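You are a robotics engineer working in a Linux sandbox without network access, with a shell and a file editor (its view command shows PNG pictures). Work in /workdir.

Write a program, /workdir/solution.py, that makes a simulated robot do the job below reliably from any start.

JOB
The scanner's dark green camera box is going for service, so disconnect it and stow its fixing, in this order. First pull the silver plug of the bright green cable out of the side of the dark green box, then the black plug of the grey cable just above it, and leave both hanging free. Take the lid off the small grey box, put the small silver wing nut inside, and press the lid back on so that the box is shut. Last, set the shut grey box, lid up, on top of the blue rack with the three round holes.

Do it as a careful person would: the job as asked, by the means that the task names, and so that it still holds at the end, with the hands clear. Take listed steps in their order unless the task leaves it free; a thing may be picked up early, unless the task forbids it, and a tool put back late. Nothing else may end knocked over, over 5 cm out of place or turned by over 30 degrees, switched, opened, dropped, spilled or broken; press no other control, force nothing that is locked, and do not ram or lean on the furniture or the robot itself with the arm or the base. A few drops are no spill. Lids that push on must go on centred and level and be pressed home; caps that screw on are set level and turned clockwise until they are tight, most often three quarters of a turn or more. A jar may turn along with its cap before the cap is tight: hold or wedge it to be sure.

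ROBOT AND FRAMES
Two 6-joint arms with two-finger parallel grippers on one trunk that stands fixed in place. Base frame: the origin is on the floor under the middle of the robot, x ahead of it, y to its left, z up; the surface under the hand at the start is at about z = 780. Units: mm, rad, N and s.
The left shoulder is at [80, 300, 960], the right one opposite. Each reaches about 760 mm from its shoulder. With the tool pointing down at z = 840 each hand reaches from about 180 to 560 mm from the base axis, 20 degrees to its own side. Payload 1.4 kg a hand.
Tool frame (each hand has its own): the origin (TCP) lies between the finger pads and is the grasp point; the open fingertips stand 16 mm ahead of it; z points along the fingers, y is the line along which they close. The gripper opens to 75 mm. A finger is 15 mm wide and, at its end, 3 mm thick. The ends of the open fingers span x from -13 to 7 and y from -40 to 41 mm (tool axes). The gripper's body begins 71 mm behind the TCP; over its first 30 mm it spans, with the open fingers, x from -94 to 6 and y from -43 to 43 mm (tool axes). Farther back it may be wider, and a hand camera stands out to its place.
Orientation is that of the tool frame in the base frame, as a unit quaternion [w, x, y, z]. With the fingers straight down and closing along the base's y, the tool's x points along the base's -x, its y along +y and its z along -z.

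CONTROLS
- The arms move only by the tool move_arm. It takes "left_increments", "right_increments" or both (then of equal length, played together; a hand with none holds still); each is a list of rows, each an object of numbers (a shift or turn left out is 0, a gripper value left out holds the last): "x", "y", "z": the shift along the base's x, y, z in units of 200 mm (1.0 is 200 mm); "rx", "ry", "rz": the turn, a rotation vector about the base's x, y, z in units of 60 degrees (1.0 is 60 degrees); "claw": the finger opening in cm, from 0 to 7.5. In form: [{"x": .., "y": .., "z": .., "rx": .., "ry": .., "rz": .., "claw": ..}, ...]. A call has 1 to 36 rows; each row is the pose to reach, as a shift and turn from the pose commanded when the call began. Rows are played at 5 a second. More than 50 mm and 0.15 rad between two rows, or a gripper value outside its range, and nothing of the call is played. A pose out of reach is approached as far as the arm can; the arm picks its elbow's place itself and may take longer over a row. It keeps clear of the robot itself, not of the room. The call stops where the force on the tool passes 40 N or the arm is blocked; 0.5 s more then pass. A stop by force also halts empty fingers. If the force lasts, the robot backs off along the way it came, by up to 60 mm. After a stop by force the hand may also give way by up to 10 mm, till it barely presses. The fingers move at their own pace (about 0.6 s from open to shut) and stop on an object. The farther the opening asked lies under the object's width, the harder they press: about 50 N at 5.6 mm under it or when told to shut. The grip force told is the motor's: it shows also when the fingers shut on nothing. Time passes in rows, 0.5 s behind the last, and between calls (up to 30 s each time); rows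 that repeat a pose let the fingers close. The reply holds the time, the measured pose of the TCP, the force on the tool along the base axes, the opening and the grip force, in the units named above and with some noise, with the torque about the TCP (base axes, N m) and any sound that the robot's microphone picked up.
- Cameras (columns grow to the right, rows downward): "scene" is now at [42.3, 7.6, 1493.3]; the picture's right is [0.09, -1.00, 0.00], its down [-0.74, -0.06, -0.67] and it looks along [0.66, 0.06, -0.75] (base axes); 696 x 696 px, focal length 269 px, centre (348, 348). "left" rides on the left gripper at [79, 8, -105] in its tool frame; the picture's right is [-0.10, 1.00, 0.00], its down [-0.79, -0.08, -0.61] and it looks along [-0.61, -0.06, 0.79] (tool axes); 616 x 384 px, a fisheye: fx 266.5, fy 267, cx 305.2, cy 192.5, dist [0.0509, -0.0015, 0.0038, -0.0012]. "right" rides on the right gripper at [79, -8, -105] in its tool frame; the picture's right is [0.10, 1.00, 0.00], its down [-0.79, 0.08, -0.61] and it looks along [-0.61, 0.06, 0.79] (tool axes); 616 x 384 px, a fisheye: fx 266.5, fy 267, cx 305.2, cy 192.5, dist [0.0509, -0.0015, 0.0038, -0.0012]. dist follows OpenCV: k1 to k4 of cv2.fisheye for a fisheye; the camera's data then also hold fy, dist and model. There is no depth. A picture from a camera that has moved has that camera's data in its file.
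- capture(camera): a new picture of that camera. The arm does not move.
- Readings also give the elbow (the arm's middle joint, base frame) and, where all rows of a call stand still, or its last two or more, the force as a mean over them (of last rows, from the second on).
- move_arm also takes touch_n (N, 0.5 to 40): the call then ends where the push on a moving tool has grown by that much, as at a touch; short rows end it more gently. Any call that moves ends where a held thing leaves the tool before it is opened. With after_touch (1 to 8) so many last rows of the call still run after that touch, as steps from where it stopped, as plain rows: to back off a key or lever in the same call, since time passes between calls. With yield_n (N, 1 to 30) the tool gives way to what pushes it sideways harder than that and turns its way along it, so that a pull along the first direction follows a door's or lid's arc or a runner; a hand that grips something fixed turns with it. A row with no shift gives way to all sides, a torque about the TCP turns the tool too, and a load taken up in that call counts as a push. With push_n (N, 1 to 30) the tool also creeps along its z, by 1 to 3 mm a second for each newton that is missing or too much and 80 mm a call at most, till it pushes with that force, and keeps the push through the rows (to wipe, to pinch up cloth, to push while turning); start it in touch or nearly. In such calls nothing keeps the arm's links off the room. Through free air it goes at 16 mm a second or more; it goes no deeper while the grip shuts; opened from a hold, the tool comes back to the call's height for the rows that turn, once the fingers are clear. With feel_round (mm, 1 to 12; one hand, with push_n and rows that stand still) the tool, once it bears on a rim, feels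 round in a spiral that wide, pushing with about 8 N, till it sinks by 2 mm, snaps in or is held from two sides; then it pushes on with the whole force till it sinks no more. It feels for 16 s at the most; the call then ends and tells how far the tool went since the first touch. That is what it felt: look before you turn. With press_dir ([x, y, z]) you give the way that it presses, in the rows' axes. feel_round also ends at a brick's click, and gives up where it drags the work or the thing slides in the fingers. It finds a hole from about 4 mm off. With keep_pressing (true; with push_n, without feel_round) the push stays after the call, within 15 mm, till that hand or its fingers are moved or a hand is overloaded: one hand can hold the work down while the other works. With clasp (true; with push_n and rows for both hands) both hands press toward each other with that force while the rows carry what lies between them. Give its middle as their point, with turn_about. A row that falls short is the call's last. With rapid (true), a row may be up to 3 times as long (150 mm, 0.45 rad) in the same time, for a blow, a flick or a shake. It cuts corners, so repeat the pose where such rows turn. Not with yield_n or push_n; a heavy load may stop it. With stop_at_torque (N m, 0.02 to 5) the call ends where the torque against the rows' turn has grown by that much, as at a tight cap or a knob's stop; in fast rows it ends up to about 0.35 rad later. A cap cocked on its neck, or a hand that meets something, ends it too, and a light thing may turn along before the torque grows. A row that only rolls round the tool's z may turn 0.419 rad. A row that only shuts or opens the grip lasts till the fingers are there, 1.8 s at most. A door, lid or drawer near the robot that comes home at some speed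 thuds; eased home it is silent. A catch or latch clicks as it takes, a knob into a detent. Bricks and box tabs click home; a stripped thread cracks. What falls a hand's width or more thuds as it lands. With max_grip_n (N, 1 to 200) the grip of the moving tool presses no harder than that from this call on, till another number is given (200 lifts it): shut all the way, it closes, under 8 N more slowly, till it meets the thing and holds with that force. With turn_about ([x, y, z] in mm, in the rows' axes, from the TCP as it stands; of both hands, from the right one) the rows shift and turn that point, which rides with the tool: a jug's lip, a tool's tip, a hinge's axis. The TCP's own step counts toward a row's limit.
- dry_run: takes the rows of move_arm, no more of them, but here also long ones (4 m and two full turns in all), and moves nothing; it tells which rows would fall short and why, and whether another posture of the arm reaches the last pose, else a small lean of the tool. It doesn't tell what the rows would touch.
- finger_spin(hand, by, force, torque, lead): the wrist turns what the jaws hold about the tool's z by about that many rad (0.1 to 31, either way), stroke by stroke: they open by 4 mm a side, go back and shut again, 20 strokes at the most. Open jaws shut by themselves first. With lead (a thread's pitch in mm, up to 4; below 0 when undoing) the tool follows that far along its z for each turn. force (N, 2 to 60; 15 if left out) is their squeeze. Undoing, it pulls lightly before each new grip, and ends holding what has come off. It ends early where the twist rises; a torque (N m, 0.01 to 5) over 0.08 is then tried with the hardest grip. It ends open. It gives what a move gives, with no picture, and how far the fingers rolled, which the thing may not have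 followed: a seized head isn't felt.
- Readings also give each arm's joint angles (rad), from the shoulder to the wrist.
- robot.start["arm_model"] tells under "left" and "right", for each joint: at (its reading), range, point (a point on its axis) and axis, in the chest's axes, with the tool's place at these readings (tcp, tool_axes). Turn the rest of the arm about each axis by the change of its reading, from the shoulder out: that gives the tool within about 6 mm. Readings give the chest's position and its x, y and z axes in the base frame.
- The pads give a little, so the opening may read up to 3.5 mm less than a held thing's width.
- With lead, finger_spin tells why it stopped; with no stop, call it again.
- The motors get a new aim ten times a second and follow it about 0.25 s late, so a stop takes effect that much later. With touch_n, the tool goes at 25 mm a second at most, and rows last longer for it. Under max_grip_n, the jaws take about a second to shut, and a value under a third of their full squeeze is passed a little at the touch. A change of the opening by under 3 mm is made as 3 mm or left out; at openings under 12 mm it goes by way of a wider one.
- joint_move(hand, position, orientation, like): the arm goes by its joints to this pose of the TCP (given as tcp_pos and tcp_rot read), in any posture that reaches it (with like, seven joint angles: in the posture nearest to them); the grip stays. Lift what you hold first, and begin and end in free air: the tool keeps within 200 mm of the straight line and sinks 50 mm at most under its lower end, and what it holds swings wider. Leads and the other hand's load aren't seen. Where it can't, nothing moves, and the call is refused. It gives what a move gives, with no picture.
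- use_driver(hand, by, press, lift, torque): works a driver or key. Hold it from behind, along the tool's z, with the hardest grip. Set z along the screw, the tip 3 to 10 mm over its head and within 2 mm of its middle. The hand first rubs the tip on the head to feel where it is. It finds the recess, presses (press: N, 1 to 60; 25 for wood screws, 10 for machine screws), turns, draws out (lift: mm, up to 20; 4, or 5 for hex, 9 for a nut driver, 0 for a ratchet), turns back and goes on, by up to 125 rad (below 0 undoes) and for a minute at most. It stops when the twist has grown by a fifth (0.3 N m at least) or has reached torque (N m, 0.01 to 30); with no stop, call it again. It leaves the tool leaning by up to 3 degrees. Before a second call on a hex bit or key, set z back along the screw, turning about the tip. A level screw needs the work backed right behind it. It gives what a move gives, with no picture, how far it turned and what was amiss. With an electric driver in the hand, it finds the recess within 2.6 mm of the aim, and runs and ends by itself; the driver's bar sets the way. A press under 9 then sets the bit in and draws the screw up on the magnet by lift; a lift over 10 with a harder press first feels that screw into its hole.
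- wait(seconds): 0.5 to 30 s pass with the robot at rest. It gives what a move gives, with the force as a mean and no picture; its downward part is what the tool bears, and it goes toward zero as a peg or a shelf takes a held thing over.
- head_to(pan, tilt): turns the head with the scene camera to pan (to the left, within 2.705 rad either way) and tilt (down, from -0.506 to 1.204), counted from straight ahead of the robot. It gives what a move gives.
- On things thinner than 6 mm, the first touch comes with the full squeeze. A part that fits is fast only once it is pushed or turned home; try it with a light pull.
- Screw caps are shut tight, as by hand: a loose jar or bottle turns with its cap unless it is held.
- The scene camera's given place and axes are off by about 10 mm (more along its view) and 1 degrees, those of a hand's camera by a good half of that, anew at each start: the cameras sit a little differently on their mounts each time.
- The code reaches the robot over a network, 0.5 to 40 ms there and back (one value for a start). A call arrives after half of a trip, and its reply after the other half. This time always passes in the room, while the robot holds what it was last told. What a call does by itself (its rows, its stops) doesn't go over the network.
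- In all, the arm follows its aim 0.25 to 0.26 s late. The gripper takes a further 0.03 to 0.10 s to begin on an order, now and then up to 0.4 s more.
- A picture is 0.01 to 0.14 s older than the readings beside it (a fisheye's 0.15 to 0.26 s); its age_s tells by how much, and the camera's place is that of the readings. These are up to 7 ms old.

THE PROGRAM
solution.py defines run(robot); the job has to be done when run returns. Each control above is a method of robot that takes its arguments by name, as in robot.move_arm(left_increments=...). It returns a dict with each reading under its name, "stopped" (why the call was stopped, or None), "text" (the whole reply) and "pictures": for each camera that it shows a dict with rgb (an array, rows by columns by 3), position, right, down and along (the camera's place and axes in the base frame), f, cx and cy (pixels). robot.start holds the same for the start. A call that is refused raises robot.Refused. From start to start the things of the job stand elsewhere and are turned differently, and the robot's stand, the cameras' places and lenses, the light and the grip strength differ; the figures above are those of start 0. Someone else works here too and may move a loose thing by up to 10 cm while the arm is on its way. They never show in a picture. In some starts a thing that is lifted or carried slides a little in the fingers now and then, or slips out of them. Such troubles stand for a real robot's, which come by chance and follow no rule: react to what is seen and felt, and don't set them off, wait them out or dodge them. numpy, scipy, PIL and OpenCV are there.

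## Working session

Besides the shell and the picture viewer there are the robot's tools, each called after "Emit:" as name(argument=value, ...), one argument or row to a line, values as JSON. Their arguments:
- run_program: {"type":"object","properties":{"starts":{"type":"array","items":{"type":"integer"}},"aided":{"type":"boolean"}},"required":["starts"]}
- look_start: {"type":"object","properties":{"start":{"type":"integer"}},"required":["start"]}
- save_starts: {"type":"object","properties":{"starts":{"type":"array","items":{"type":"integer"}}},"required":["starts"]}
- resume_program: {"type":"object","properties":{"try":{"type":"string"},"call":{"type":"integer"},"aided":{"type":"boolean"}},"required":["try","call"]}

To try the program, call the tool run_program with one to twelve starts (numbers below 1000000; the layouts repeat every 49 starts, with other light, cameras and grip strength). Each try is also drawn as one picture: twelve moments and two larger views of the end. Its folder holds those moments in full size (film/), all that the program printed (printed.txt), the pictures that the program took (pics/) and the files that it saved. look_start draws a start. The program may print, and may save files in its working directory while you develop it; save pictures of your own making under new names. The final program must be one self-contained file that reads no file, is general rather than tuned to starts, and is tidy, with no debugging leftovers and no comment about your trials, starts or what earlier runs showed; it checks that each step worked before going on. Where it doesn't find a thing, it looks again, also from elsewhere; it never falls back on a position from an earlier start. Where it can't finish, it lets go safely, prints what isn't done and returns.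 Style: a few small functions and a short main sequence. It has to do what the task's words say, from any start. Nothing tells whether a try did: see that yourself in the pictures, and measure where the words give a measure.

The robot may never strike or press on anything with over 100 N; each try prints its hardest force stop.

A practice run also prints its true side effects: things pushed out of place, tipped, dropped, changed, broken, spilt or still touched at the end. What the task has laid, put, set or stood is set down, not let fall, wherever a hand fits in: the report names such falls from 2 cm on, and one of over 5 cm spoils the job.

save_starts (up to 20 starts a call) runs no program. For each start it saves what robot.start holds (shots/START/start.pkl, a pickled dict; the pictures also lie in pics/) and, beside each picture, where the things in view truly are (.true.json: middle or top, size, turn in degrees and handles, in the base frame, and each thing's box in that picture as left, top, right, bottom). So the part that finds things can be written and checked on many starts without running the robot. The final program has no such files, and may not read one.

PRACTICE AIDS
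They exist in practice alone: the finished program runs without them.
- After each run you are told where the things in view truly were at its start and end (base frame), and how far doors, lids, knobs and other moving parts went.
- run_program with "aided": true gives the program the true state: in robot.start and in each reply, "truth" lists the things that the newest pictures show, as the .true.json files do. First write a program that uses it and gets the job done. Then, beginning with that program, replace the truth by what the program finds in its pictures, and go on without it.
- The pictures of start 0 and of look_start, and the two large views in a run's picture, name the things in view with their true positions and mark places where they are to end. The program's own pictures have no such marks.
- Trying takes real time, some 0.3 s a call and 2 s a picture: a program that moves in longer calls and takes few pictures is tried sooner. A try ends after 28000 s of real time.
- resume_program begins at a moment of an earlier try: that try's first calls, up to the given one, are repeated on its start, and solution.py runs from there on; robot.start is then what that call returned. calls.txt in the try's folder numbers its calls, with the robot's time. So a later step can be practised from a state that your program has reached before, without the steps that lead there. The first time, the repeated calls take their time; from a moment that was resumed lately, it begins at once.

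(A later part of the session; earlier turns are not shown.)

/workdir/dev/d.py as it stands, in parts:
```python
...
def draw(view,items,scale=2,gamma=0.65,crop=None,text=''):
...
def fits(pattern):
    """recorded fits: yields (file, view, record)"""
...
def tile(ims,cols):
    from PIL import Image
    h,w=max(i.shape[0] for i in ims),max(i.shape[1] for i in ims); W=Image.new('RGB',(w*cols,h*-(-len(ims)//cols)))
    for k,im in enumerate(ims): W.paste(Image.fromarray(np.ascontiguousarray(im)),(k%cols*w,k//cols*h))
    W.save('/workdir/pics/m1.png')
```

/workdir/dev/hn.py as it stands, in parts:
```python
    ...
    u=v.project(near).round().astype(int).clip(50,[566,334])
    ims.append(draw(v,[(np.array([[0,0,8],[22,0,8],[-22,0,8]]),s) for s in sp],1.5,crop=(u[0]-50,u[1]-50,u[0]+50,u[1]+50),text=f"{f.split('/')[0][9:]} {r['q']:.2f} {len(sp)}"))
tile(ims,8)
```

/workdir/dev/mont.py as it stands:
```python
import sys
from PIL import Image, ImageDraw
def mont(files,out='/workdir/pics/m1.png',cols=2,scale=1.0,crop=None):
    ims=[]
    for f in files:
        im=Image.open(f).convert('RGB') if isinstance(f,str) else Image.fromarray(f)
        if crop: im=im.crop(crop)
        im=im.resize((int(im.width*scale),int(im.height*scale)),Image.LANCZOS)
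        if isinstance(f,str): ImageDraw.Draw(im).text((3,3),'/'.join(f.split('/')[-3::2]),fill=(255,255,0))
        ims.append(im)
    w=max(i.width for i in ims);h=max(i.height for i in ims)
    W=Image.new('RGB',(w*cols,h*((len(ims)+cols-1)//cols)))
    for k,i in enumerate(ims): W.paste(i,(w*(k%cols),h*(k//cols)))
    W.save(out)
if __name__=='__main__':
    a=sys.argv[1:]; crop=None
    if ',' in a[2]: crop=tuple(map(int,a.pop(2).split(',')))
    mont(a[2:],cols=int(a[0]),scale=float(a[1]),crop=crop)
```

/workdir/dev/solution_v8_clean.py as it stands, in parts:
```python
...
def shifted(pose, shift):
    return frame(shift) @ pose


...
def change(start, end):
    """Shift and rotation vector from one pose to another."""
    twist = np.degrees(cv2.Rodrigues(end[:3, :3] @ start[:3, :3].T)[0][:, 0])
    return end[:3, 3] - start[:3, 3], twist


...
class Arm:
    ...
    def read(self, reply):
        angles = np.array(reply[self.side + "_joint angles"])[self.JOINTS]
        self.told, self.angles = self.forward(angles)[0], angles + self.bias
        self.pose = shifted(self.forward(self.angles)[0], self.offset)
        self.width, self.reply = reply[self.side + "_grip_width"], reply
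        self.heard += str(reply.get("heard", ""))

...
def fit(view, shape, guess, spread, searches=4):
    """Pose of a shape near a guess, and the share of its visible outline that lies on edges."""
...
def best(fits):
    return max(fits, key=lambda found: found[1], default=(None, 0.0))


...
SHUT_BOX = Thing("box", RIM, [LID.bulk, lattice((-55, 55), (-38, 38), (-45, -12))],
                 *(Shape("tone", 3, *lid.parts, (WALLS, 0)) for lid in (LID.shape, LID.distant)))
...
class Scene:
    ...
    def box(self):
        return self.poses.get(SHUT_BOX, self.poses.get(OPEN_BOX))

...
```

View /workdir/dev/retry.png

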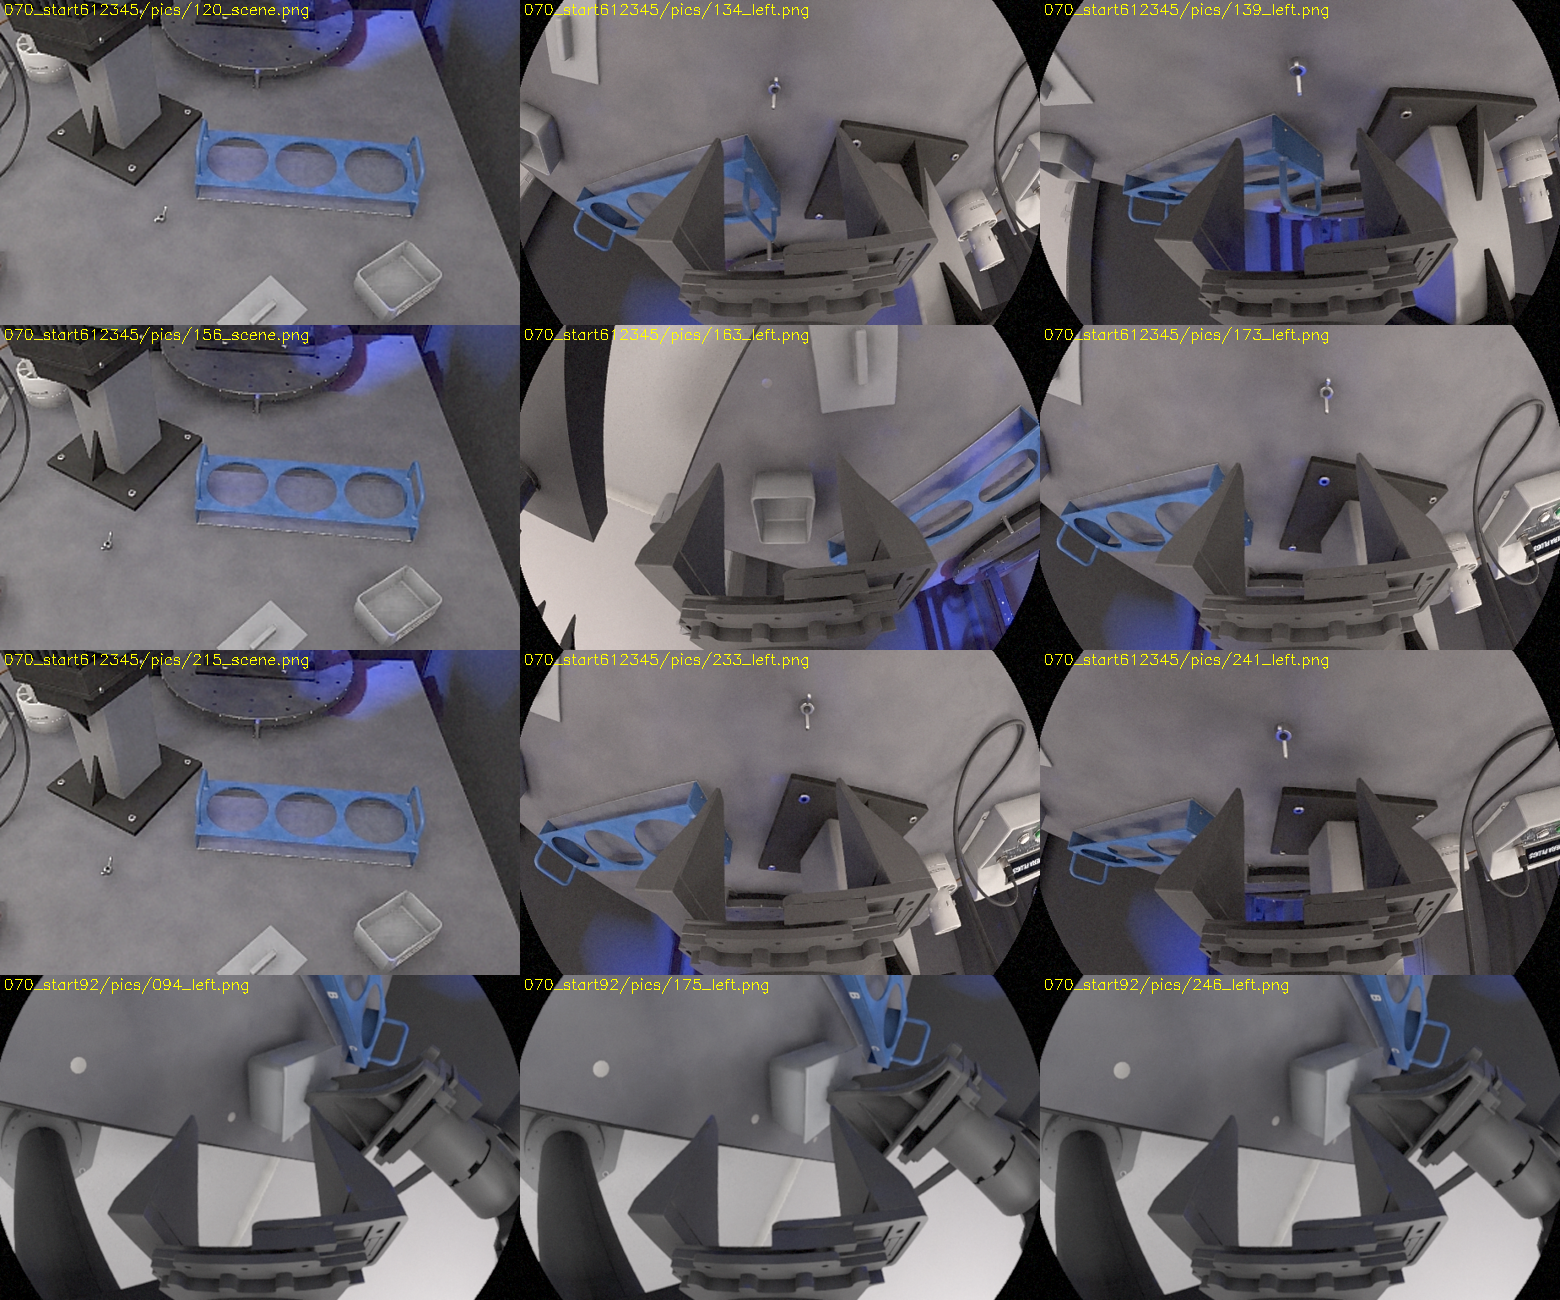

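Emit:
run_program(
  starts=[92,612345,43],
  aided=true,
)

```text
start 92: the program ran to its end; ended at 556 s after 406 calls; force stops 0; side effects: none; picture: runs/071_start92/film.png
truly, at the start (base frame, mm): data plug middle [650.0, 226.0, 1226.0], turned -120.0 degrees; trigger plug middle [659.0, 231.0, 1268.0], turned -120.0 degrees; parts box middle [460.0, -109.0, 802.0], turned -90.0 degrees; wing nut middle [490.0, 31.0, 790.0], turned 167.0 degrees; blue component rack middle [606.0, -132.0, 830.0], turned -92.0 degrees; parts box lid middle [460.0, 341.0, 835.0], turned -90.0 degrees; parts box middle [460.0, 341.0, 802.0], turned -90.0 degrees; parts box lid middle [460.0, -109.0, 835.0], turned -90.0 degrees; black scanner lead middle [762.0, 447.0, 937.0]; spray can button middle [655.0, 615.0, 927.0], slid to -0.0 (shut 0.0, open 4.0); matting spray can middle [655.0, 615.0, 848.0], turned -90.0 degrees; black link cable middle [707.0, 389.0, 1161.0]; green data cable middle [654.0, 291.0, 1241.0]
truly, at the end (base frame, mm): data plug middle [653.0, 245.0, 1178.0], turned -128.0 degrees; trigger plug middle [657.0, 252.0, 1231.0], turned -124.0 degrees; parts box middle [426.0, -141.0, 802.0], turned -51.0 degrees; wing nut middle [490.0, 31.0, 790.0], turned 167.0 degrees; blue component rack middle [607.0, -132.0, 830.0], turned -91.0 degrees; gauge block middle [420.0, 770.0, 794.0], turned -85.0 degrees; parts box lid middle [460.0, 341.0, 835.0], turned -90.0 degrees
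truly, parts that move: spray can button slides from 0 (shut) to 4 (open) mm: -0 at the start, -0 to -0 on the way, -0 at the end; camera box data socket slides from 0 (shut) to 0 (open) mm: -0 at the start, -0 to -0 on the way, 0 at the end; camera box trigger socket slides from 0 (shut) to 0 (open) mm: 0 at the start, 0 to 0 on the way, 0 at the end
Could not take the lid off the box: a move ended early: stopped in row 2 (left hand): the arm was blocked (hand on something outside); the commanded pose is now the measured one
Could not let go: a move ended early: stopped in row 1 (left hand): the arm was blocked (hand on something outside); the commanded pose is now the measured one
Could not take the lid off the box: a move ended early: stopped in row 2 (left hand): the arm was blocked (hand on something outside); the commanded pose is now the measured one
Could not take the lid off the box: a move ended early: stopped in row 2 (left hand): the arm was blocked (hand on something outside); the commanded pose is now the measured one
Could not take the lid off the box: the fingers missed the box
Could not take the lid off the box: the lid stayed on
Not done: take the lid off the box; put the wing nut in the box; press the lid on; set the box on the rack

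start 612345: the program ran to its end; ended at 537 s after 274 calls; force stops 0; side effects: none; picture: runs/071_start612345/film.png
truly, at the start (base frame, mm): data plug middle [600.0, 226.0, 1226.0], turned -120.0 degrees; trigger plug middle [609.0, 231.0, 1268.0], turned -120.0 degrees; parts box middle [410.0, -10.0, 802.0], turned -90.0 degrees; wing nut middle [538.0, 142.0, 790.0], turned -28.0 degrees; blue component rack middle [633.0, -108.0, 830.0], turned 86.0 degrees; parts box lid middle [410.0, 440.0, 835.0], turned -90.0 degrees; parts box middle [410.0, 440.0, 802.0], turned -90.0 degrees; parts box lid middle [410.0, -10.0, 835.0], turned -90.0 degrees; black scanner lead middle [712.0, 447.0, 937.0]; spray can button middle [605.0, 615.0, 927.0], slid to -0.0 (shut 0.0, open 4.0); matting spray can middle [605.0, 615.0, 848.0], turned -90.0 degrees; black link cable middle [657.0, 389.0, 1161.0]; green data cable middle [604.0, 291.0, 1241.0]; camera box data socket middle [629.0, 209.0, 1226.0], slid to -0.0 (shut 0.0, open 0.0); grey trigger cable middle [604.0, 282.0, 1270.0]
truly, at the end (base frame, mm): data plug middle [602.0, 245.0, 1178.0], turned -129.0 degrees; trigger plug middle [606.0, 250.0, 1234.0], turned -124.0 degrees; parts box middle [419.0, -237.0, 802.0], turned -57.0 degrees; wing nut middle [573.0, 52.0, 786.0], turned -104.0 degrees; blue component rack middle [633.0, -108.0, 830.0], turned 85.0 degrees; gauge block middle [370.0, 770.0, 794.0], turned -85.0 degrees; parts box lid middle [410.0, 440.0, 835.0], turned -90.0 degrees; parts box middle [410.0, 440.0, 802.0], turned -90.0 degrees; gauge block middle [370.0, 835.0, 791.0], turned -89.0 degrees; gauge block tray middle [370.0, 835.0, 784.0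], turned -90.0 degrees
truly, parts that move: spray can button slides from 0 (shut) to 4 (open) mm: -0 at the start, -0 to -0 on the way, -0 at the end; camera box data socket slides from 0 (shut) to 0 (open) mm: -0 at the start, -0 to -0 on the way, 0 at the end; camera box trigger socket slides from 0 (shut) to 0 (open) mm: 0 at the start, 0 to 0 on the way, 0 at the end
Could not put the wing nut in the box: a move ended early: stopped in row 4 (left hand): the held thing left the tool; the commanded pose is now the measured one
Could not let go: a move ended early: stopped in row 1 (left hand): the held thing left the tool; the commanded pose is now the measured one
Could not put the wing nut in the box: the wing nut is not to be seen
Could not put the wing nut in the box: the wing nut is not to be seen
Could not put the wing nut in the box: the wing nut is not to be seen
Could not put the wing nut in the box: the wing nut is not to be seen
Not done: put the wing nut in the box; press the lid on; set the box on the rack

start 43: the program ran to its end; ended at 591 s after 413 calls; force stops 0; side effects: none; picture: runs/071_start43/film.png
truly, at the start (base frame, mm): data plug middle [650.0, 226.0, 1226.0], turned -120.0 degrees; trigger plug middle [659.0, 231.0, 1268.0], turned -120.0 degrees; parts box middle [460.0, -109.0, 802.0], turned -90.0 degrees; wing nut middle [490.0, 31.0, 790.0], turned 167.0 degrees; blue component rack middle [606.0, -132.0, 830.0], turned -92.0 degrees; parts box lid middle [460.0, 341.0, 835.0], turned -90.0 degrees; parts box middle [460.0, 341.0, 802.0], turned -90.0 degrees; parts box lid middle [460.0, -109.0, 835.0], turned -90.0 degrees; black scanner lead middle [762.0, 447.0, 937.0]; spray can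 button middle [655.0, 615.0, 927.0], slid to -0.0 (shut 0.0, open 4.0); matting spray can middle [655.0, 615.0, 848.0], turned -90.0 degrees; black link cable middle [707.0, 389.0, 1161.0]; green data cable middle [654.0, 291.0, 1241.0]
truly, at the end (base frame, mm): data plug middle [653.0, 245.0, 1178.0], turned -128.0 degrees; trigger plug middle [657.0, 252.0, 1232.0], turned -124.0 degrees; parts box middle [439.0, -109.0, 802.0], turned -48.0 degrees; wing nut middle [490.0, 31.0, 790.0], turned 167.0 degrees; blue component rack middle [606.0, -132.0, 830.0], turned -92.0 degrees; gauge block middle [420.0, 770.0, 794.0], turned -85.0 degrees; parts box lid middle [460.0, 341.0, 835.0], turned -90.0 degrees
truly, parts that move: spray can button slides from 0 (shut) to 4 (open) mm: -0 at the start, -0 to -0 on the way, -0 at the end; camera box data socket slides from 0 (shut) to 0 (open) mm: -0 at the start, -0 to -0 on the way, 0 at the end; camera box trigger socket slides from 0 (shut) to 0 (open) mm: 0 at the start, 0 to 0 on the way, 0 at the end
Could not take the lid off the box: a move ended early: stopped in row 3 (left hand): the arm was blocked (hand on something outside); the commanded pose is now the measured one
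Could not take the lid off the box: a move ended early: stopped in row 1 (left hand): the arm was blocked (hand on something outside); the commanded pose is now the measured one
Could not take the lid off the box: the lid stayed on
Could not take the lid off the box: a move ended early: stopped in row 2 (left hand): the arm was blocked (hand on something outside); the commanded pose is now the measured one
Could not take the lid off the box: a move ended early: stopped in row 2 (left hand): the arm was blocked (hand on something outside); the commanded pose is now the measured one
Not done: take the lid off the box; put the wing nut in the box; press the lid on; set the box on the rack
```

```bash
cd /workdir; for s in 92 43; do echo "=== $s"; sed -n '/STEP take the lid/,$p' runs/071_start$s/log.txt | grep -E "sight|FAILED|BRACE|cheapest|TRUE|set_down" | cut -c1-210 | head -42; done
```

```text
=== 92
[41 62s]   cheapest -> (right, 270, 20, [ 425. -150.  825.] [  0.   0. -51.]) cpu 2.7
[48 76s]   fit sight box q=0.78 [ 2.7 -2.2 -0.5] [-2.2  2.   4.6] at [ 460. -114.  825.] -86
[48 76s]   sight right box [ 457.  -111.5  825. ] [  0.    0.  -90.3] ->  | off [-5.5 -0.3  0.3] [ 2.2 -2.  -4.6] cpu 4.0
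[51 82s]   fit sight box q=0.80 [-0.5  0.3 -0. ] [ 0.1 -0.2 -0. ] at [ 457. -111.  825.] -90
[51 82s]   sight right box [ 457.  -111.5  825. ] [  0.    0.  -90.3] ->  | off [-5.1 -0.5 -0.1] [ 2.  -1.8 -4.6] cpu 4.1
[58 93s]    TRUE box [460, -110, 835] -90.0 0 | lid [460, -110, 868] -90.0 0
[64 100s]   set_down right [ 425. -150.  825.] [  0.   0. -51.] ->  | now [ 423.9 -150.6  845.4] [ 180.    20.2 -140.5] w 49.1 
[72 112s]    TRUE box [430, -147, 804] -50.0 0 | lid [430, -147, 837] -50.0 0 | box [460, 341, 802] -90.0 0
[72 112s]   fit sight box q=0.57 [ -3.7 -48.1  23.6] [ 8.9  3.6 -2.8] at [ 421. -197.  849.] -53
[72 112s]   sight left box [ 425.1 -149.4  825.3] [ -0.1  -0.3 -50.5] ->  | off [ -9.7  47.7 -50. ] [-8.9 -3.6  2.8] cpu 3.6
[76 122s] BRACE -1
[76 122s] FAILED Failed('a move ended early: stopped in row 2 (left hand): the arm was blocked (hand on something outside); the commanded pose is now the measured one') ['open_box', 'prise', 'prise', 'reach', '
[78 124s] FAILED Failed('a move ended early: stopped in row 1 (left hand): the arm was blocked (hand on something outside); the commanded pose is now the measured one') ['let_go', 'release', 'spread', 'grip', '
[98 148s]   set_down right [ 425. -150.  825.] [  0.   0. -51.] ->  | now [ 425.3 -152.1  845.3] [-179.7   20.4 -140.7] w 49.1 
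[109 160s]    TRUE box [432, -149, 802] -51.0 0
[109 160s]   cheapest -> (right, 90, 20, [ 425. -150.  825.] [  0.   0. -51.]) cpu 2.7
[119 178s]    TRUE lid [432, -149, 835] -51.0 0
[119 178s]   fit sight box q=0.76 [ 0.1  0.6 -0.9] [-1.9  1.6  4.9] at [ 429. -151.  824.] -46
[119 178s]   sight right box [ 428.5 -151.6  825. ] [  0.    0.  -50.9] ->  | off [-8.  -3.2  0.6] [ 1.9 -1.6 -4.9] cpu 4.0
[122 184s]   fit sight box q=0.76 [-0.2  0.5  0.1] [ 0.  -0.7 -0.4] at [ 428. -151.  825.] -51
[122 184s]   sight right box [ 428.5 -151.6  825. ] [  0.    0.  -50.9] ->  | off [-7.4 -3.8  0.1] [ 1.7 -0.9 -4.6] cpu 3.9
[130 195s]    TRUE box [432, -149, 837] -50.0 0 | lid [432, -149, 870] -50.0 0
[138 204s]   set_down right [ 425. -150.  825.] [  0.   0. -51.] ->  | now [ 425.5 -150.3  847.3] [-179.3   20.6 -140.6] w 49.1 
[146 216s]    TRUE box [432, -144, 806] -50.0 1 | lid [432, -144, 839] -50.0 1
[146 216s]   fit sight box q=0.55 [  0.  -42.7  22.9] [ 6.8  6.5 -9.3] at [ 427. -191.  850.] -60
[146 216s]   sight left box [ 426.8 -148.   827. ] [  0.4  -0.3 -50.7] ->  | off [-30.3  31.6 -47.8] [-6.8 -6.5  9.3] cpu 3.6
[151 226s] BRACE -1
[151 226s] FAILED Failed('a move ended early: stopped in row 2 (left hand): the arm was blocked (hand on something outside); the commanded pose is now the measured one') ['open_box', 'prise', 'prise', 'reach', 
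[172 251s]   set_down right [ 425. -150.  825.] [  0.   0. -51.] ->  | now [ 426.1 -153.   848.2] [-178.2   20.  -140.6] w 49.1 
[183 264s]    TRUE box [432, -148, 802] -51.0 0
[183 264s]   cheapest -> (right, 90, 20, [ 425. -150.  825.] [  0.   0. -51.]) cpu 2.7
[194 282s]    TRUE lid [432, -148, 835] -51.0 0
[194 282s]   fit sight box q=0.75 [-1.7 -0.1 -0.1] [-2.   0.9  4.5] at [ 426. -151.  825.] -47
[194 282s]   sight right box [ 428.1 -151.3  825. ] [  0.    0.  -51.4] ->  | off [-7.6 -3.1 -0.1] [ 2.  -0.9 -4.5] cpu 3.9
[201 291s]   fit sight box q=0.79 [-0.9  0.  -0.8] [0.1 0.4 0.1] at [ 427. -151.  824.] -51
[201 291s]   sight right box [ 428.1 -151.3  825. ] [  0.    0.  -51.4] ->  | off [-7.2 -3.   0.5] [ 1.9 -1.4 -4.6] cpu 4.0
[219 310s]    TRUE box [437, -157, 837] -52.0 2 | lid [436, -156, 870] -52.0 2
[232 323s]   set_down right [ 425. -150.  825.] [  0.   0. -51.] ->  | now [ 426.3 -154.5  847.7] [-177.1   19.8 -140.9] w 49.1 
[241 336s]    TRUE box [433, -152, 806] -51.0 2 | lid [433, -151, 839] -51.0 2
[241 336s]   fit sight box q=0.57 [  6.1 -64.2  15.1] [ 3.8  4.4 -9.4] at [ 435. -220.  843.] -61
[241 336s]   sight left box [ 429.  -155.7  827.7] [ -0.1  -1.8 -51.7] ->  | off [-40.6  50.9 -31.9] [-3.8 -4.4  9.4] cpu 3.4
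[244 345s] BRACE -1
=== 43
[43 64s]   cheapest -> (right, 270, 20, [ 450. -125.  825.] [  0.    0.  -47.5]) cpu 2.5
[50 79s]   fit sight box q=0.79 [-15.1   9.5  -1.1] [-2.4  2.   2.7] at [ 459. -114.  824.] -85
[50 79s]   sight right box [ 473.7 -123.2  825. ] [  0.    0.  -88.2] ->  | off [ 11.7 -13.5   1. ] [ 2.4 -2.  -2.7] cpu 4.1
[53 85s]   fit sight box q=0.80 [-0.7  0.6 -0.1] [ 0.1  0.  -0.2] at [ 473. -123.  825.] -88
[53 85s]   sight right box [ 473.7 -123.2  825. ] [  0.    0.  -88.2] ->  | off [ 12.2 -13.6   0.4] [ 2.3 -2.  -2.5] 
[60 93s]    TRUE box [458, -107, 835] -90.0 1 | lid [458, -107, 868] -90.0 1
[65 100s]   set_down right [ 450. -125.  825.] [  0.    0.  -47.5] ->  | now [ 451.3 -125.6  846.5] [-180.    20.5 -137.2] w 49.0 
[73 112s]    TRUE box [439, -108, 804] -49.0 0 | lid [439, -108, 837] -49.0 0 | box [460, 341, 802] -90.0 0
[73 112s]   fit sight box q=0.53 [  5.9 -60.   19.7] [ 5.3  0.5 -3.3] at [ 459. -184.  846.] -51
[73 112s]   sight left box [ 453.5 -124.   826.7] [  0.7  -0.4 -47.5] ->  | off [ -2.8  44.5 -33.5] [-5.3 -0.5  3.3] cpu 3.8
[76 122s] BRACE -1
[76 122s] FAILED Failed('a move ended early: stopped in row 3 (left hand): the arm was blocked (hand on something outside); the commanded pose is now the measured one') ['open_box', 'prise', 'prise', 'reach', '
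[94 145s]   set_down right [ 450. -125.  825.] [  0.    0.  -47.5] ->  | now [ 450.9 -126.   846.4] [-180.    20.4 -137.2] w 49.0 
[105 158s]    TRUE box [439, -110, 802] -50.0 0
[105 158s]   cheapest -> (right, 90, 20, [ 450. -125.  825.] [  0.    0.  -47.5]) cpu 2.4
[115 176s]    TRUE lid [439, -110, 835] -50.0 0
[115 176s]   fit sight box q=0.71 [-4.9  5.5 -0.6] [-2.   0.6  3.6] at [ 447. -119.  824.] -45
[115 176s]   sight right box [ 451.8 -124.3  825. ] [  0.   0. -49.] ->  | off [  9.4 -15.1   0.5] [ 2.  -0.6 -3.6] cpu 4.0
[118 182s]   fit sight box q=0.77 [-0.1  0.3  0.9] [-0.   0.5  0.2] at [ 452. -124.  826.] -49
[118 182s]   sight right box [ 451.8 -124.3  825. ] [  0.   0. -49.] ->  | off [  8.8 -15.3  -0.7] [ 2.  -1.1 -3.8] cpu 4.1
[125 192s]    TRUE box [439, -110, 837] -50.0 0 | lid [439, -110, 869] -50.0 0
[134 202s]   set_down right [ 450. -125.  825.] [  0.    0.  -47.5] ->  | now [ 449.5 -127.   845.4] [-178.8   19.8 -137.2] w 49.0 
[142 214s]    TRUE box [438, -111, 804] -48.0 1 | lid [438, -110, 837] -48.0 1
[142 214s]   fit sight box q=0.54 [  7.8 -66.7  12.9] [ 6.4  1.3 -2.4] at [ 458. -193.  838.] -50
[142 214s]   sight left box [ 450.7 -126.4  825.2] [  0.   -0.3 -47.4] ->  | off [ -6.   53.9 -31.6] [-6.4 -1.3  2.4] cpu 3.7
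[146 225s] BRACE -1
[146 225s] FAILED Failed('a move ended early: stopped in row 1 (left hand): the arm was blocked (hand on something outside); the commanded pose is now the measured one') ['open_box', 'prise', 'prise', 'reach', 
[167 250s]   set_down right [ 450. -125.  825.] [  0.    0.  -47.5] ->  | now [ 457.1 -133.8  848.6] [-175.6   19.8 -137.2] w 49.0 
[180 265s]    TRUE box [448, -119, 802] -50.0 0
[180 265s]   cheapest -> (right, 90, 20, [ 450. -125.  825.] [  0.    0.  -47.5]) cpu 2.5
[189 283s]    TRUE lid [448, -119, 835] -50.0 0
[189 283s]   fit sight box q=0.71 [-2.7 -2.3 -0.6] [-2.4  1.1  3.8] at [ 459. -136.  824.] -45
[189 283s]   sight right box [ 461.7 -133.4  825. ] [  0.    0.  -49.1] ->  | off [  9.3 -14.9   0.2] [ 2.4 -1.1 -3.8] cpu 3.9
[196 292s]   fit sight box q=0.80 [ 0.3 -1.2 -0. ] [0.1 0.1 0. ] at [ 462. -135.  825.] -49
[196 292s]   sight right box [ 461.7 -133.4  825. ] [  0.    0.  -49.1] ->  | off [  8.7 -13.6  -0.1] [ 2.1 -1.3 -3.9] 
[214 307s]    TRUE box [461, -137, 839] -50.0 3 | lid [460, -135, 872] -50.0 3
[227 322s]   set_down right [ 450. -125.  825.] [  0.    0.  -47.5] ->  | now [ 453.4 -134.5  850.1] [-173.2   19.2 -138.1] w 49.3 
[236 335s]    TRUE box [452, -128, 809] -50.0 6 | lid [450, -125, 842] -50.0 6
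[236 335s]   fit sight box q=0.56 [ -8.4 -42.8  28.1] [ 8.5  3.3 -4.9] at [ 454. -182.  859.] -54
[236 335s]   sight left box [ 462.  -138.8  831.1] [ -0.1  -5.6 -49.5] ->  | off [  5.7  24.9 -51.2] [-8.5 -3.3  4.9] cpu 3.5
[251 363s] BRACE 3 -9,-2,-11,4,4, -7,-3,-20,-0,5, -6,-3,-25,-3,6,
[258 368s]    TRUE box [436, -109, 839] -48.0 0 | lid [436, -109, 871] -48.0 0
```

```bash
cd /workdir; sed -n '/STEP put the wing/,$p' runs/071_start612345/log.txt | grep -v "fit locate" | cut -c1-230 | head -40; cat dev/pp.py dev/d.py
```

```text
[97 147s] STEP put the wing nut in the box
[102 155s]   take_in -> True 
[110 166s]    TRUE lid [369, -28, 790] -46.0 0
[110 166s]   fit sight openbox q=0.82 [  1.5 -13.9   1.9] [ 1.  -1.4 -4. ] at [ 400. -248.  827.] -62
[110 166s]   sight left open box [ 398.6 -233.6  825. ] [  0.    0.  -57.6] ->  | off [-25.    8.1  -5.7] [-1.   1.4  4. ] 
[110 166s]   glint [ 398.6 -233.6  825. ] [  0.    0.  -57.6] -> 0.09 
[115 172s]   nut s=0.84 [-10.   0.   0.] at [516. 148. 780.] 152
[115 172s]   find_nut 40 -> [516.3 147.6 780. ] [  0.   0. 152.] 
[115 172s]   cheapest 25 -> ([ 5.1 -0.  17.9] [180.  25.  -0.], [375. 125. 780.] [  0.   0. 150.]) 
[120 176s]   nut s=0.94 [-1.  2.  0.] at [515. 150. 780.] 152
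[120 176s]   find_nut 20 -> [515.3 149.6 780. ] [  0.   0. 152.] 
[126 183s]   close_on left wing nut [ 3.  -0.  18.3] [180.  25.   0.] (1, 42) ->  | now [511.1 152.1 797.3] [-180.    25.2  151.9] w 11.2 
[127 185s]    note stopped in row 4 (left hand): the held thing left the tool; the commanded pose is now the measured one None []
[127 185s] FAILED Failed('a move ended early: stopped in row 4 (left hand): the held thing left the tool; the commanded pose is now the measured one') ['stow_nut', '<genexpr>', 'carry_nut', 'lift', '_mv', 'move', 'play']
[127 185s] STEP let go
[128 185s]    note stopped in row 1 (left hand): the held thing left the tool; the commanded pose is now the measured one None []
[128 185s] FAILED Failed('a move ended early: stopped in row 1 (left hand): the held thing left the tool; the commanded pose is now the measured one') ['let_go', 'grip', 'play']
[128 185s] STEP let go
[133 190s]   release left 25.00 ->  | now [498.3 159.3 885.7] [-179.3   24.2  152.2] w 24.9 
[136 197s] STEP put the wing nut in the box
[139 199s]    TRUE nut [573, 52, 786] -104.0 90 | rack [633, -108, 830] 85.0 0
[139 199s]   take_in -> True 
[147 208s]   fit sight openbox q=0.88 [ 6.2 -0.8 -4.2] [-0.3 -0.7 -0.7] at [ 405. -234.  821.] -58
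[147 208s]   sight right open box [ 398.7 -233.7  825. ] [  0.    0.  -57.6] ->  | off [-21.7   0.3   0.5] [0.3 0.7 0.7] 
[147 208s]   glint [ 398.7 -233.7  825. ] [  0.    0.  -57.6] -> 0.11 
[152 215s]   take_in -> True 
[155 217s]   take_in -> True 
[161 228s]   take_in -> False cpu 23.9
[167 263s]   take_in -> True cpu 20.0
[167 263s] FAILED Failed('the wing nut is not to be seen') ['stow_nut', '<genexpr>', 'carry_nut', 'seek_nut']
[167 263s] STEP let go
[167 263s] STEP put the wing nut in the box
[170 285s]   take_in -> True 
[178 294s]   fit sight openbox q=0.89 [ 4.6 -0.3 -3.3] [-0.2 -0.6 -0.5] at [ 403. -234.  822.] 122
[178 294s]   sight right open box [ 398.8 -233.7  825. ] [  0.    0.  122.6] ->  | off [-22.    0.1  -0.1] [0.2 0.6 0.5] 
[178 294s]   glint [ 398.8 -233.7  825. ] [  0.    0.  122.6] -> 0.10 
[183 301s]   take_in -> True 
[186 303s]   take_in -> True 
[192 314s]   take_in -> False cpu 21.8
[198 346s]   take_in -> True cpu 19.6
exec(open('/workdir/dev/d.py').read())
ims=[]
for a in sys.argv[3:]:
    n,*c=a.split(':'); p=pickle.load(open(f'/workdir/runs/{sys.argv[1]}/d/{int(n):03d}.pic','rb')); im=np.uint8(255*(np.array(p['rgb'])/255)**.65)
    if c: l,t,r,b=map(int,c[0].split(',')); im=cv2.resize(im[t:b,l:r],None,fx=384/(b-t),fy=384/(b-t),interpolation=cv2.INTER_CUBIC)
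    im=np.ascontiguousarray(im); cv2.putText(im,n,(3,12),0,.45,(255,255,0),1); ims.append(im)
tile(ims,int(sys.argv[2]))
import pickle, os, sys, glob, json, time; sys.path.insert(0,'/workdir/dev')
for _f in sorted(glob.glob('/workdir/src/*.py'))+['/workdir/dev/x.py']: exec(compile(open(_f).read(),_f,'exec'))
from mont import mont
def draw(view,items,scale=2,gamma=0.65,crop=None,text=''):
    im=cv2.resize((255*(view.rgb/255)**gamma).astype(np.uint8),None,fx=scale,fy=scale,interpolation=cv2.INTER_CUBIC)
    for (sh,T),c in zip(items,((255,0,0),(0,255,0),(255,255,0),(0,255,255),(255,0,255))*3):
        P=place(T,sh.edges(place(inv(T),view.pose[:3,3]))[0][:,0] if hasattr(sh,'edges') else sh)
        for u in (view.project(P)+.5)*scale-.5:
            if np.abs(u).max()<1e4: cv2.circle(im,(int(round(u[0])),int(round(u[1]))),1 if scale>=2 else 0,c,-1)
    if crop:
        if len(crop)==2:
            sh,T=items[0]; P=place(T,sh.edges(place(inv(T),view.pose[:3,3]))[0][:,0] if hasattr(sh,'edges') else sh); m=view.project(P).mean(0)
            x=int(np.clip(m[0]-crop[0]/2,0,view.rgb.shape[1]-crop[0])); y=int(np.clip(m[1]-crop[1]/2,0,view.rgb.shape[0]-crop[1])); crop=(x,y,x+crop[0],y+crop[1])
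        a=[int(c*scale) for c in crop]; im=im[a[1]:a[3],a[0]:a[2]].copy()
    cv2.putText(im,text,(3,12),0,.42,(255,255,0),1)
    return im
def shot(i): return pickle.load(open(f'/workdir/shots/{i}/start.pkl','rb')), json.load(open(f'/workdir/shots/{i}/pics/000_scene.true.json'))['things']
def bundle(views,make,par,psig,spans=(6,4,3,2,2),research=True):
    """views: list of [view, guess, spread, offset]; make(par)->list of shapes"""
    par=np.array(par,float); p0=par.copy()
    for it,span in enumerate(spans):
        C=[]
        shs=make(par); ds=[make(par+np.eye(len(par))[k]*.05) for k in range(len(par))]
        H=np.diag(1/np.array(psig,float)**2); g=H@(p0-par); back=[]
        for V in views:
            v,G,sp,off=V
            if off is None or (research and it<2): off=V[3]=search(v,shs[0],G,np.array(sp,float),np.random.default_rng(0))
            T=nudged(G,off); eye=place(inv(T),v.pose[:3,3]); A=[];B=[];r=[]
            for si,sh in enumerate(shs):
                E,sg=sh.edges(eye); px,n=v.drawn(place(T,E)); st=np.arange(-span,span+.1,.25)[:,None]
                c=signed(v.contrast(sh.channel,px+st[...,None]*n,n),sg); pk=c[1:-1]*(c[1:-1]>=np.maximum(c[2:],c[:-2])); k=np.argmax(pk*np.exp(-.5*(st[1:-1]/span)**2),0)
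                w=np.clip(pk[k,np.arange(len(E))]/.04-.5,0,1); d=st[1:-1][k][:,0]; w=w/np.sqrt(1+(d*3/span)**2)
                P=np.vstack([p for p,_ in sh.parts]); Jp=[]
                own=[]
                for e in E:
                    t=unit(e[1]-e[0]); s=(P-e[0])@t; dd=norm(P-e[0]-s[:,None]*t,axis=1)
                    own.append((np.argmin(dd+1e3*(s>0)),np.argmin(dd+1e3*(s<=0))))
                own=np.array(own); la=norm(P[own[:,0]]-E[:,0],axis=1); lb=norm(P[own[:,1]]-E[:,0],axis=1); f=(la/(la+lb+1e-9))[:,None]
                for dsh in ds:
                    D=np.vstack([p for p,_ in dsh[si].parts])-P
                    Jp.append(((v.project(place(T,E[:,0]+D[own[:,0]]*(1-f)+D[own[:,1]]*f))-px)*n).sum(1)/.05)
                Jo=[((v.project(place(nudged(G,off+np.eye(6)[k]*.01),E[:,0]))-px)*n).sum(1)/.01 for k in range(6)]
                A.append(np.array(Jp).T*w[:,None]);B.append(np.array(Jo).T*w[:,None]);r.append(d*w)
            A=np.vstack(A+[np.zeros((6,len(par)))]);B=np.vstack(B+[np.diag(1/np.array(sp,float))]);r=np.concatenate(r+[-off/sp])
            Bi=np.linalg.pinv(B); Ar=A-B@(Bi@A); H+=Ar.T@Ar; g+=Ar.T@r; back.append((V,Bi,A,r))
        dp=np.linalg.solve(H,g); par+=dp
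        for V,Bi,A,r in back: V[3]=V[3]+Bi@(r-A@dp)
        print(span,par,np.mean([np.std(b[3]) for b in back]).round(2))
    return par
def loadpic(f):
    from PIL import Image
    p=json.load(open(f.rsplit('.',1)[0]+'.json')); p['rgb']=np.array(Image.open(f).convert('RGB')); return p
def surveys():
    out=[]
    for d in sorted(glob.glob('/workdir/runs/0[12]*/log.pkl')):
        if int(d.split('/')[3][:3])>=15:
            for tag,r in pickle.load(open(d,'rb')):
                if tag=='survey': out.append((d.split('/')[3],r['pictures']['scene'],r['truth']))
    return out+[(f's{i}',shot(i)[0]['pictures']['scene'],shot(i)[1]) for i in range(35)]
def fits(pattern):
    """recorded fits: yields (file, view, record)"""
    for f in sorted(glob.glob('/workdir/runs/'+pattern+'.pkl')):
        run=f.split('/d/')[0]; n=int(f.split('/d/')[1][:3]); r=pickle.load(open(f,'rb'))
        try: p=pickle.load(open(f'{run}/d/{n:03d}.pic','rb'))
        except FileNotFoundError:
            caps=[int(l.split()[0]) for l in open(run+'/calls.txt') if 'capture' in l]
            if n not in caps: continue
            p=loadpic([g for g in sorted(glob.glob(run+'/pics/*.png')) if '/000_' not in g][caps.index(n)])
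        v=View(p,r['pose']); m=np.unpackbits(r['nan'])[:v.rgb[...,0].size].reshape(v.rgb.shape[:2])>0
        for c in v.channels.values(): c[m]=np.nan
        yield f[14:-4],v,r
def state(path):
    class U(pickle.Unpickler):
        def persistent_load(s,i): return None if i=='robot' else {t.name:t for t in(LID,SHUT_BOX,OPEN_BOX,RACK,NUT)}[i]
    return U(open('/workdir/runs/'+path,'rb')).load()
def chart(d,text=''):
    im=np.full((400,620,3),255,np.uint8)
    def put(P,c,r):
        for p in np.reshape(P,(-1,3)): cv2.circle(im,(int(350-p[1]/2),int(520-p[0]/2)),r,c,-1)
    put(d['clutter'],(0,0,0),0); put(d['spots'],(0,180,0),1); put(place(d['scanner'],SCANNER_BULK)[place(d['scanner'],SCANNER_BULK)[:,2]<900],(200,100,0),1)
    for t,T in d['poses'].items(): put(place(T,t.bulk),(0,0,255),0)
    put([s[:3,3] for s in d['specks']],(255,0,0),2); cv2.putText(im,text,(3,12),0,.45,(0,0,0),1); return im
def tile(ims,cols):
    from PIL import Image
    h,w=max(i.shape[0] for i in ims),max(i.shape[1] for i in ims); W=Image.new('RGB',(w*cols,h*-(-len(ims)//cols)))
    for k,im in enumerate(ims): W.paste(Image.fromarray(np.ascontiguousarray(im)),(k%cols*w,k//cols*h))
    W.save('/workdir/pics/m1.png')
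```

```bash
cd /workdir; cat > dev/t1.py <<'EOF'
exec(open('/workdir/dev/d.py').read())
np.set_printoptions(precision=0,suppress=True,linewidth=200)
ims=[];R=[]
for f in sorted(glob.glob('/workdir/runs/0[5-7]*/d/*[0-9]box.pkl')):
    r=pickle.load(open(f,'rb'))
    if r['who']=='sight' and r['spread'][0]==16: R.append((f[14:-4],r))
print(len(R))
q=np.array([r['q'] for _,r in R]); s=np.array([norm(change(r['guess'],r['T'])[0]) for _,r in R]); t=np.array([norm(change(r['guess'],r['T'])[1]) for _,r in R])
np.set_printoptions(precision=2)
for n,x in (('q',q),('shift',s),('twist',t)): print(n,np.percentile(x,[0,5,10,25,50,75,90,95,100]))
np.set_printoptions(precision=0)
for (f,r),a,b,c in zip(R,q,s,t):
    if a<0.6 or b>40 or c>9: print(f,round(a,2),*change(r['guess'],r['T']))
for f,v,r in fits('071*/d/*[0-9]box'):
    if r['who']=='sight' and r['spread'][0]==16: ims.append(draw(v,[(SHUT_BOX.distant,r['T']),(SHUT_BOX.distant,r['guess'])],2,crop=(200,170),text=f[4:]+f" {r['q']:.2f}"))
tile(ims[:12],4)
EOF
python dev/t1.py
```

```text
124
q [0.51 0.53 0.57 0.75 0.8  0.81 0.84 0.84 0.88]
shift [ 5.02  6.74  8.63 13.78 20.27 29.14 46.83 51.81 68.41]
twist [ 0.4   1.31  1.52  2.41  3.79  5.08  7.37 10.01 14.39]
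053_start5/d/074_17box 0.52 [ 10.  -6. -11.] [-3.  7.  0.]
056_start2/d/075_18box 0.73 [-16. -16.  42.] [-5. -5.  1.]
056_start5/d/075_14box 0.51 [ 10.  -7. -11.] [-2.  8. -1.]
059_start16/d/082_15box 0.53 [ 11.   4. -16.] [4. 9. 1.]
059_start2/d/075_20box 0.75 [-16. -15.  42.] [-5. -5.  1.]
060_start52/d/079_15box 0.52 [  9. -59.  -4.] [ 9. 10.  5.]
060_start52/d/148_26box 0.8 [ -3. -36.  33.] [-6. -4.  1.]
061_start51/d/072_15box 0.79 [-20. -10.  43.] [-5. -5. -1.]
065_start100/d/078_15box 0.79 [ -4. -20.  41.] [ 0. -8.  5.]
065_start98/d/074_14box 0.57 [ 12.  -9. -15.] [ 0.  6. -2.]
071_start43/d/073_15box 0.53 [  6. -60.  20.] [ 5.  0. -3.]
071_start43/d/142_24box 0.54 [  8. -67.  13.] [ 6.  1. -2.]
071_start43/d/236_33box 0.56 [ -8. -43.  28.] [ 9.  3. -5.]
071_start43/d/312_44box 0.56 [ -5. -46.  23.] [ 7.  4. -7.]
071_start43/d/380_53box 0.52 [  4. -64.  15.] [ 4.  1. -5.]
071_start92/d/072_15box 0.57 [ -4. -48.  24.] [ 9.  4. -3.]
071_start92/d/146_24box 0.55 [  0. -43.  23.] [ 7.  7. -9.]
071_start92/d/241_33box 0.57 [  6. -64.  15.] [ 4.  4. -9.]
071_start92/d/374_48box 0.51 [-15. -29.  19.] [ 3.  8. -9.]
```

View /workdir/pics/m1.png

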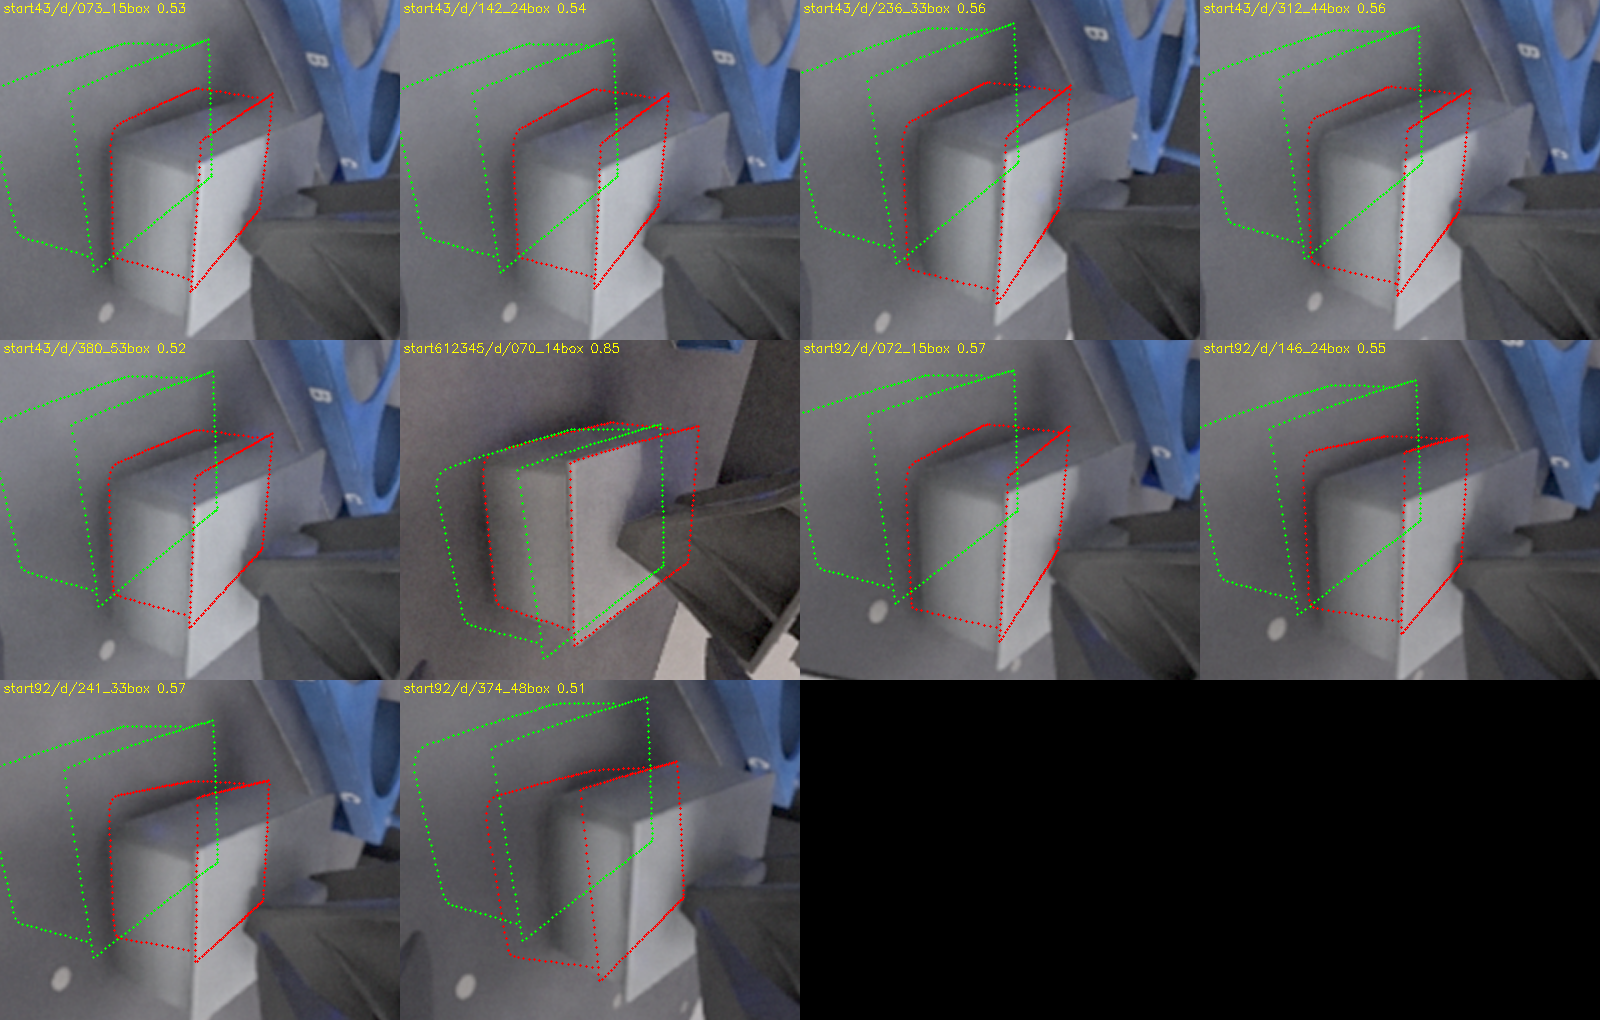

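```bash
cd /workdir; cp dev/solution_v8_clean.py solution.py; nproc; cat > dev/t2.py <<'EOF'
exec(open('/workdir/dev/d.py').read())
from multiprocessing import Pool
np.set_printoptions(precision=0,suppress=True,linewidth=200)
C=[x for p in ('071*/d/*[0-9]box','053_start5/d/074_17box','059_start16/d/082_15box','060_start52/d/079_15box','065_start98/d/074_14box') for x in fits(p) if x[2]['who']=='sight' and x[2]['spread'][0]==16]
def job(i):
    f,v,r=C[i]; out=[]
    for a,b in itertools.product((-40,0,40),repeat=2):
        out.append(fit(v,SHUT_BOX.distant,shifted(r['guess'],v.pose[:3,:3]@[a,b,0]),r['spread'],searches=5))
    return best(out)
with Pool(os.cpu_count()) as p: R=p.map(job,range(len(C)))
ims=[]
for (f,v,r),(T,q) in zip(C,R):
    print(f,round(r['q'],2),round(q,2),*change(r['guess'],T),'cam',v.pose[:3,:3].T@change(r['guess'],T)[0])
    ims.append(draw(v,[(SHUT_BOX.distant,T),(SHUT_BOX.distant,r['guess'])],1.6,crop=(200,170),text=f[4:]+f" {q:.2f}"))
tile(ims,5)
EOF
OMP_NUM_THREADS=1 python dev/t2.py; grep -E "fit reach_plug" runs/071_start92/log.txt runs/071_start43/log.txt | cut -c1-160
```

```text
2
071_start43/d/073_15box 0.53 0.8 [-16. -30.  50.] [-4. -7. -4.] cam [51. 32.  1.]
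071_start43/d/142_24box 0.54 0.78 [-17. -29.  51.] [-5. -7. -2.] cam [50. 34.  0.]
071_start43/d/236_33box 0.56 0.73 [-18. -27.  53.] [-5. -9. -2.] cam [53. 31.  2.]
071_start43/d/312_44box 0.56 0.79 [-18. -30.  50.] [-5. -8. -3.] cam [50. 36.  1.]
071_start43/d/380_53box 0.52 0.82 [-19. -30.  49.] [-5. -7. -3.] cam [49. 36.  2.]
071_start612345/d/070_14box 0.85 0.87 [  8. -14.  10.] [ 1. -5. -1.] cam [17. -5.  6.]
071_start92/d/072_15box 0.57 0.78 [-15. -32.  52.] [-5. -7. -2.] cam [54. 32.  3.]
071_start92/d/146_24box 0.55 0.81 [-16. -29.  52.] [-5. -7. -2.] cam [52. 32. -0.]
071_start92/d/241_33box 0.57 0.77 [-19. -27.  52.] [-6. -7. -2.] cam [52. 34.  1.]
071_start92/d/374_48box 0.51 0.79 [-20. -25.  53.] [-5. -8. -2.] cam [53. 31.  3.]
053_start5/d/074_17box 0.52 0.78 [ 8.  2. -2.] [ 1. -1.  1.] cam [-0. -8. -2.]
059_start16/d/082_15box 0.53 0.7 [ 7. -5. -7.] [ 1.  2. -0.] cam [  5. -10.  -0.]
060_start52/d/079_15box 0.52 0.83 [  0. -35.  32.] [-6. -3.  3.] cam [42. 17. 15.]
065_start98/d/074_14box 0.57 0.75 [10. -0. -6.] [ 1. -2. -1.] cam [ -2. -11.   1.]
runs/071_start92/log.txt:[5 12s]   fit reach_plug scanner q=0.74 [-12.   -5.4  26.6] [ 2.4 -6.7 -0.6] at [ 626.  217. 1262.] -31
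runs/071_start92/log.txt:[9 16s]   fit reach_plug scanner q=0.68 [-0.1  7.9  1.9] [ 1.8 -1.4 -0.9] at [ 626.  224. 1264.] -32
runs/071_start92/log.txt:[21 31s]   fit reach_plug scanner q=0.67 [-7.7 -2.8 28.3] [ 1.4 -5.6 -0.4] at [ 631.  219. 1264.] -30
runs/071_start92/log.txt:[24 34s]   fit reach_plug scanner q=0.64 [-0.5  8.5  3.4] [ 2.1 -0.8 -0.4] at [ 630.  228. 1267.] -31
runs/071_start43/log.txt:[5 13s]   fit reach_plug scanner q=0.73 [-3.5 -4.3 18.7] [ 1.4 -3.5 -1.7] at [ 624.  214. 1262.] -30
runs/071_start43/log.txt:[8 16s]   fit reach_plug scanner q=0.68 [ 2.4 10.9  3.3] [ 2.1 -1.6 -1.2] at [ 626.  225. 1265.] -31
runs/071_start43/log.txt:[21 32s]   fit reach_plug scanner q=0.73 [ 1.8 -0.2 20.3] [ 1.5 -3.6 -2.6] at [ 629.  218. 1263.] -30
runs/071_start43/log.txt:[24 35s]   fit reach_plug scanner q=0.75 [1.9 9.6 3.6] [ 1.7 -0.7  0. ] at [ 631.  228. 1267.] -31
```

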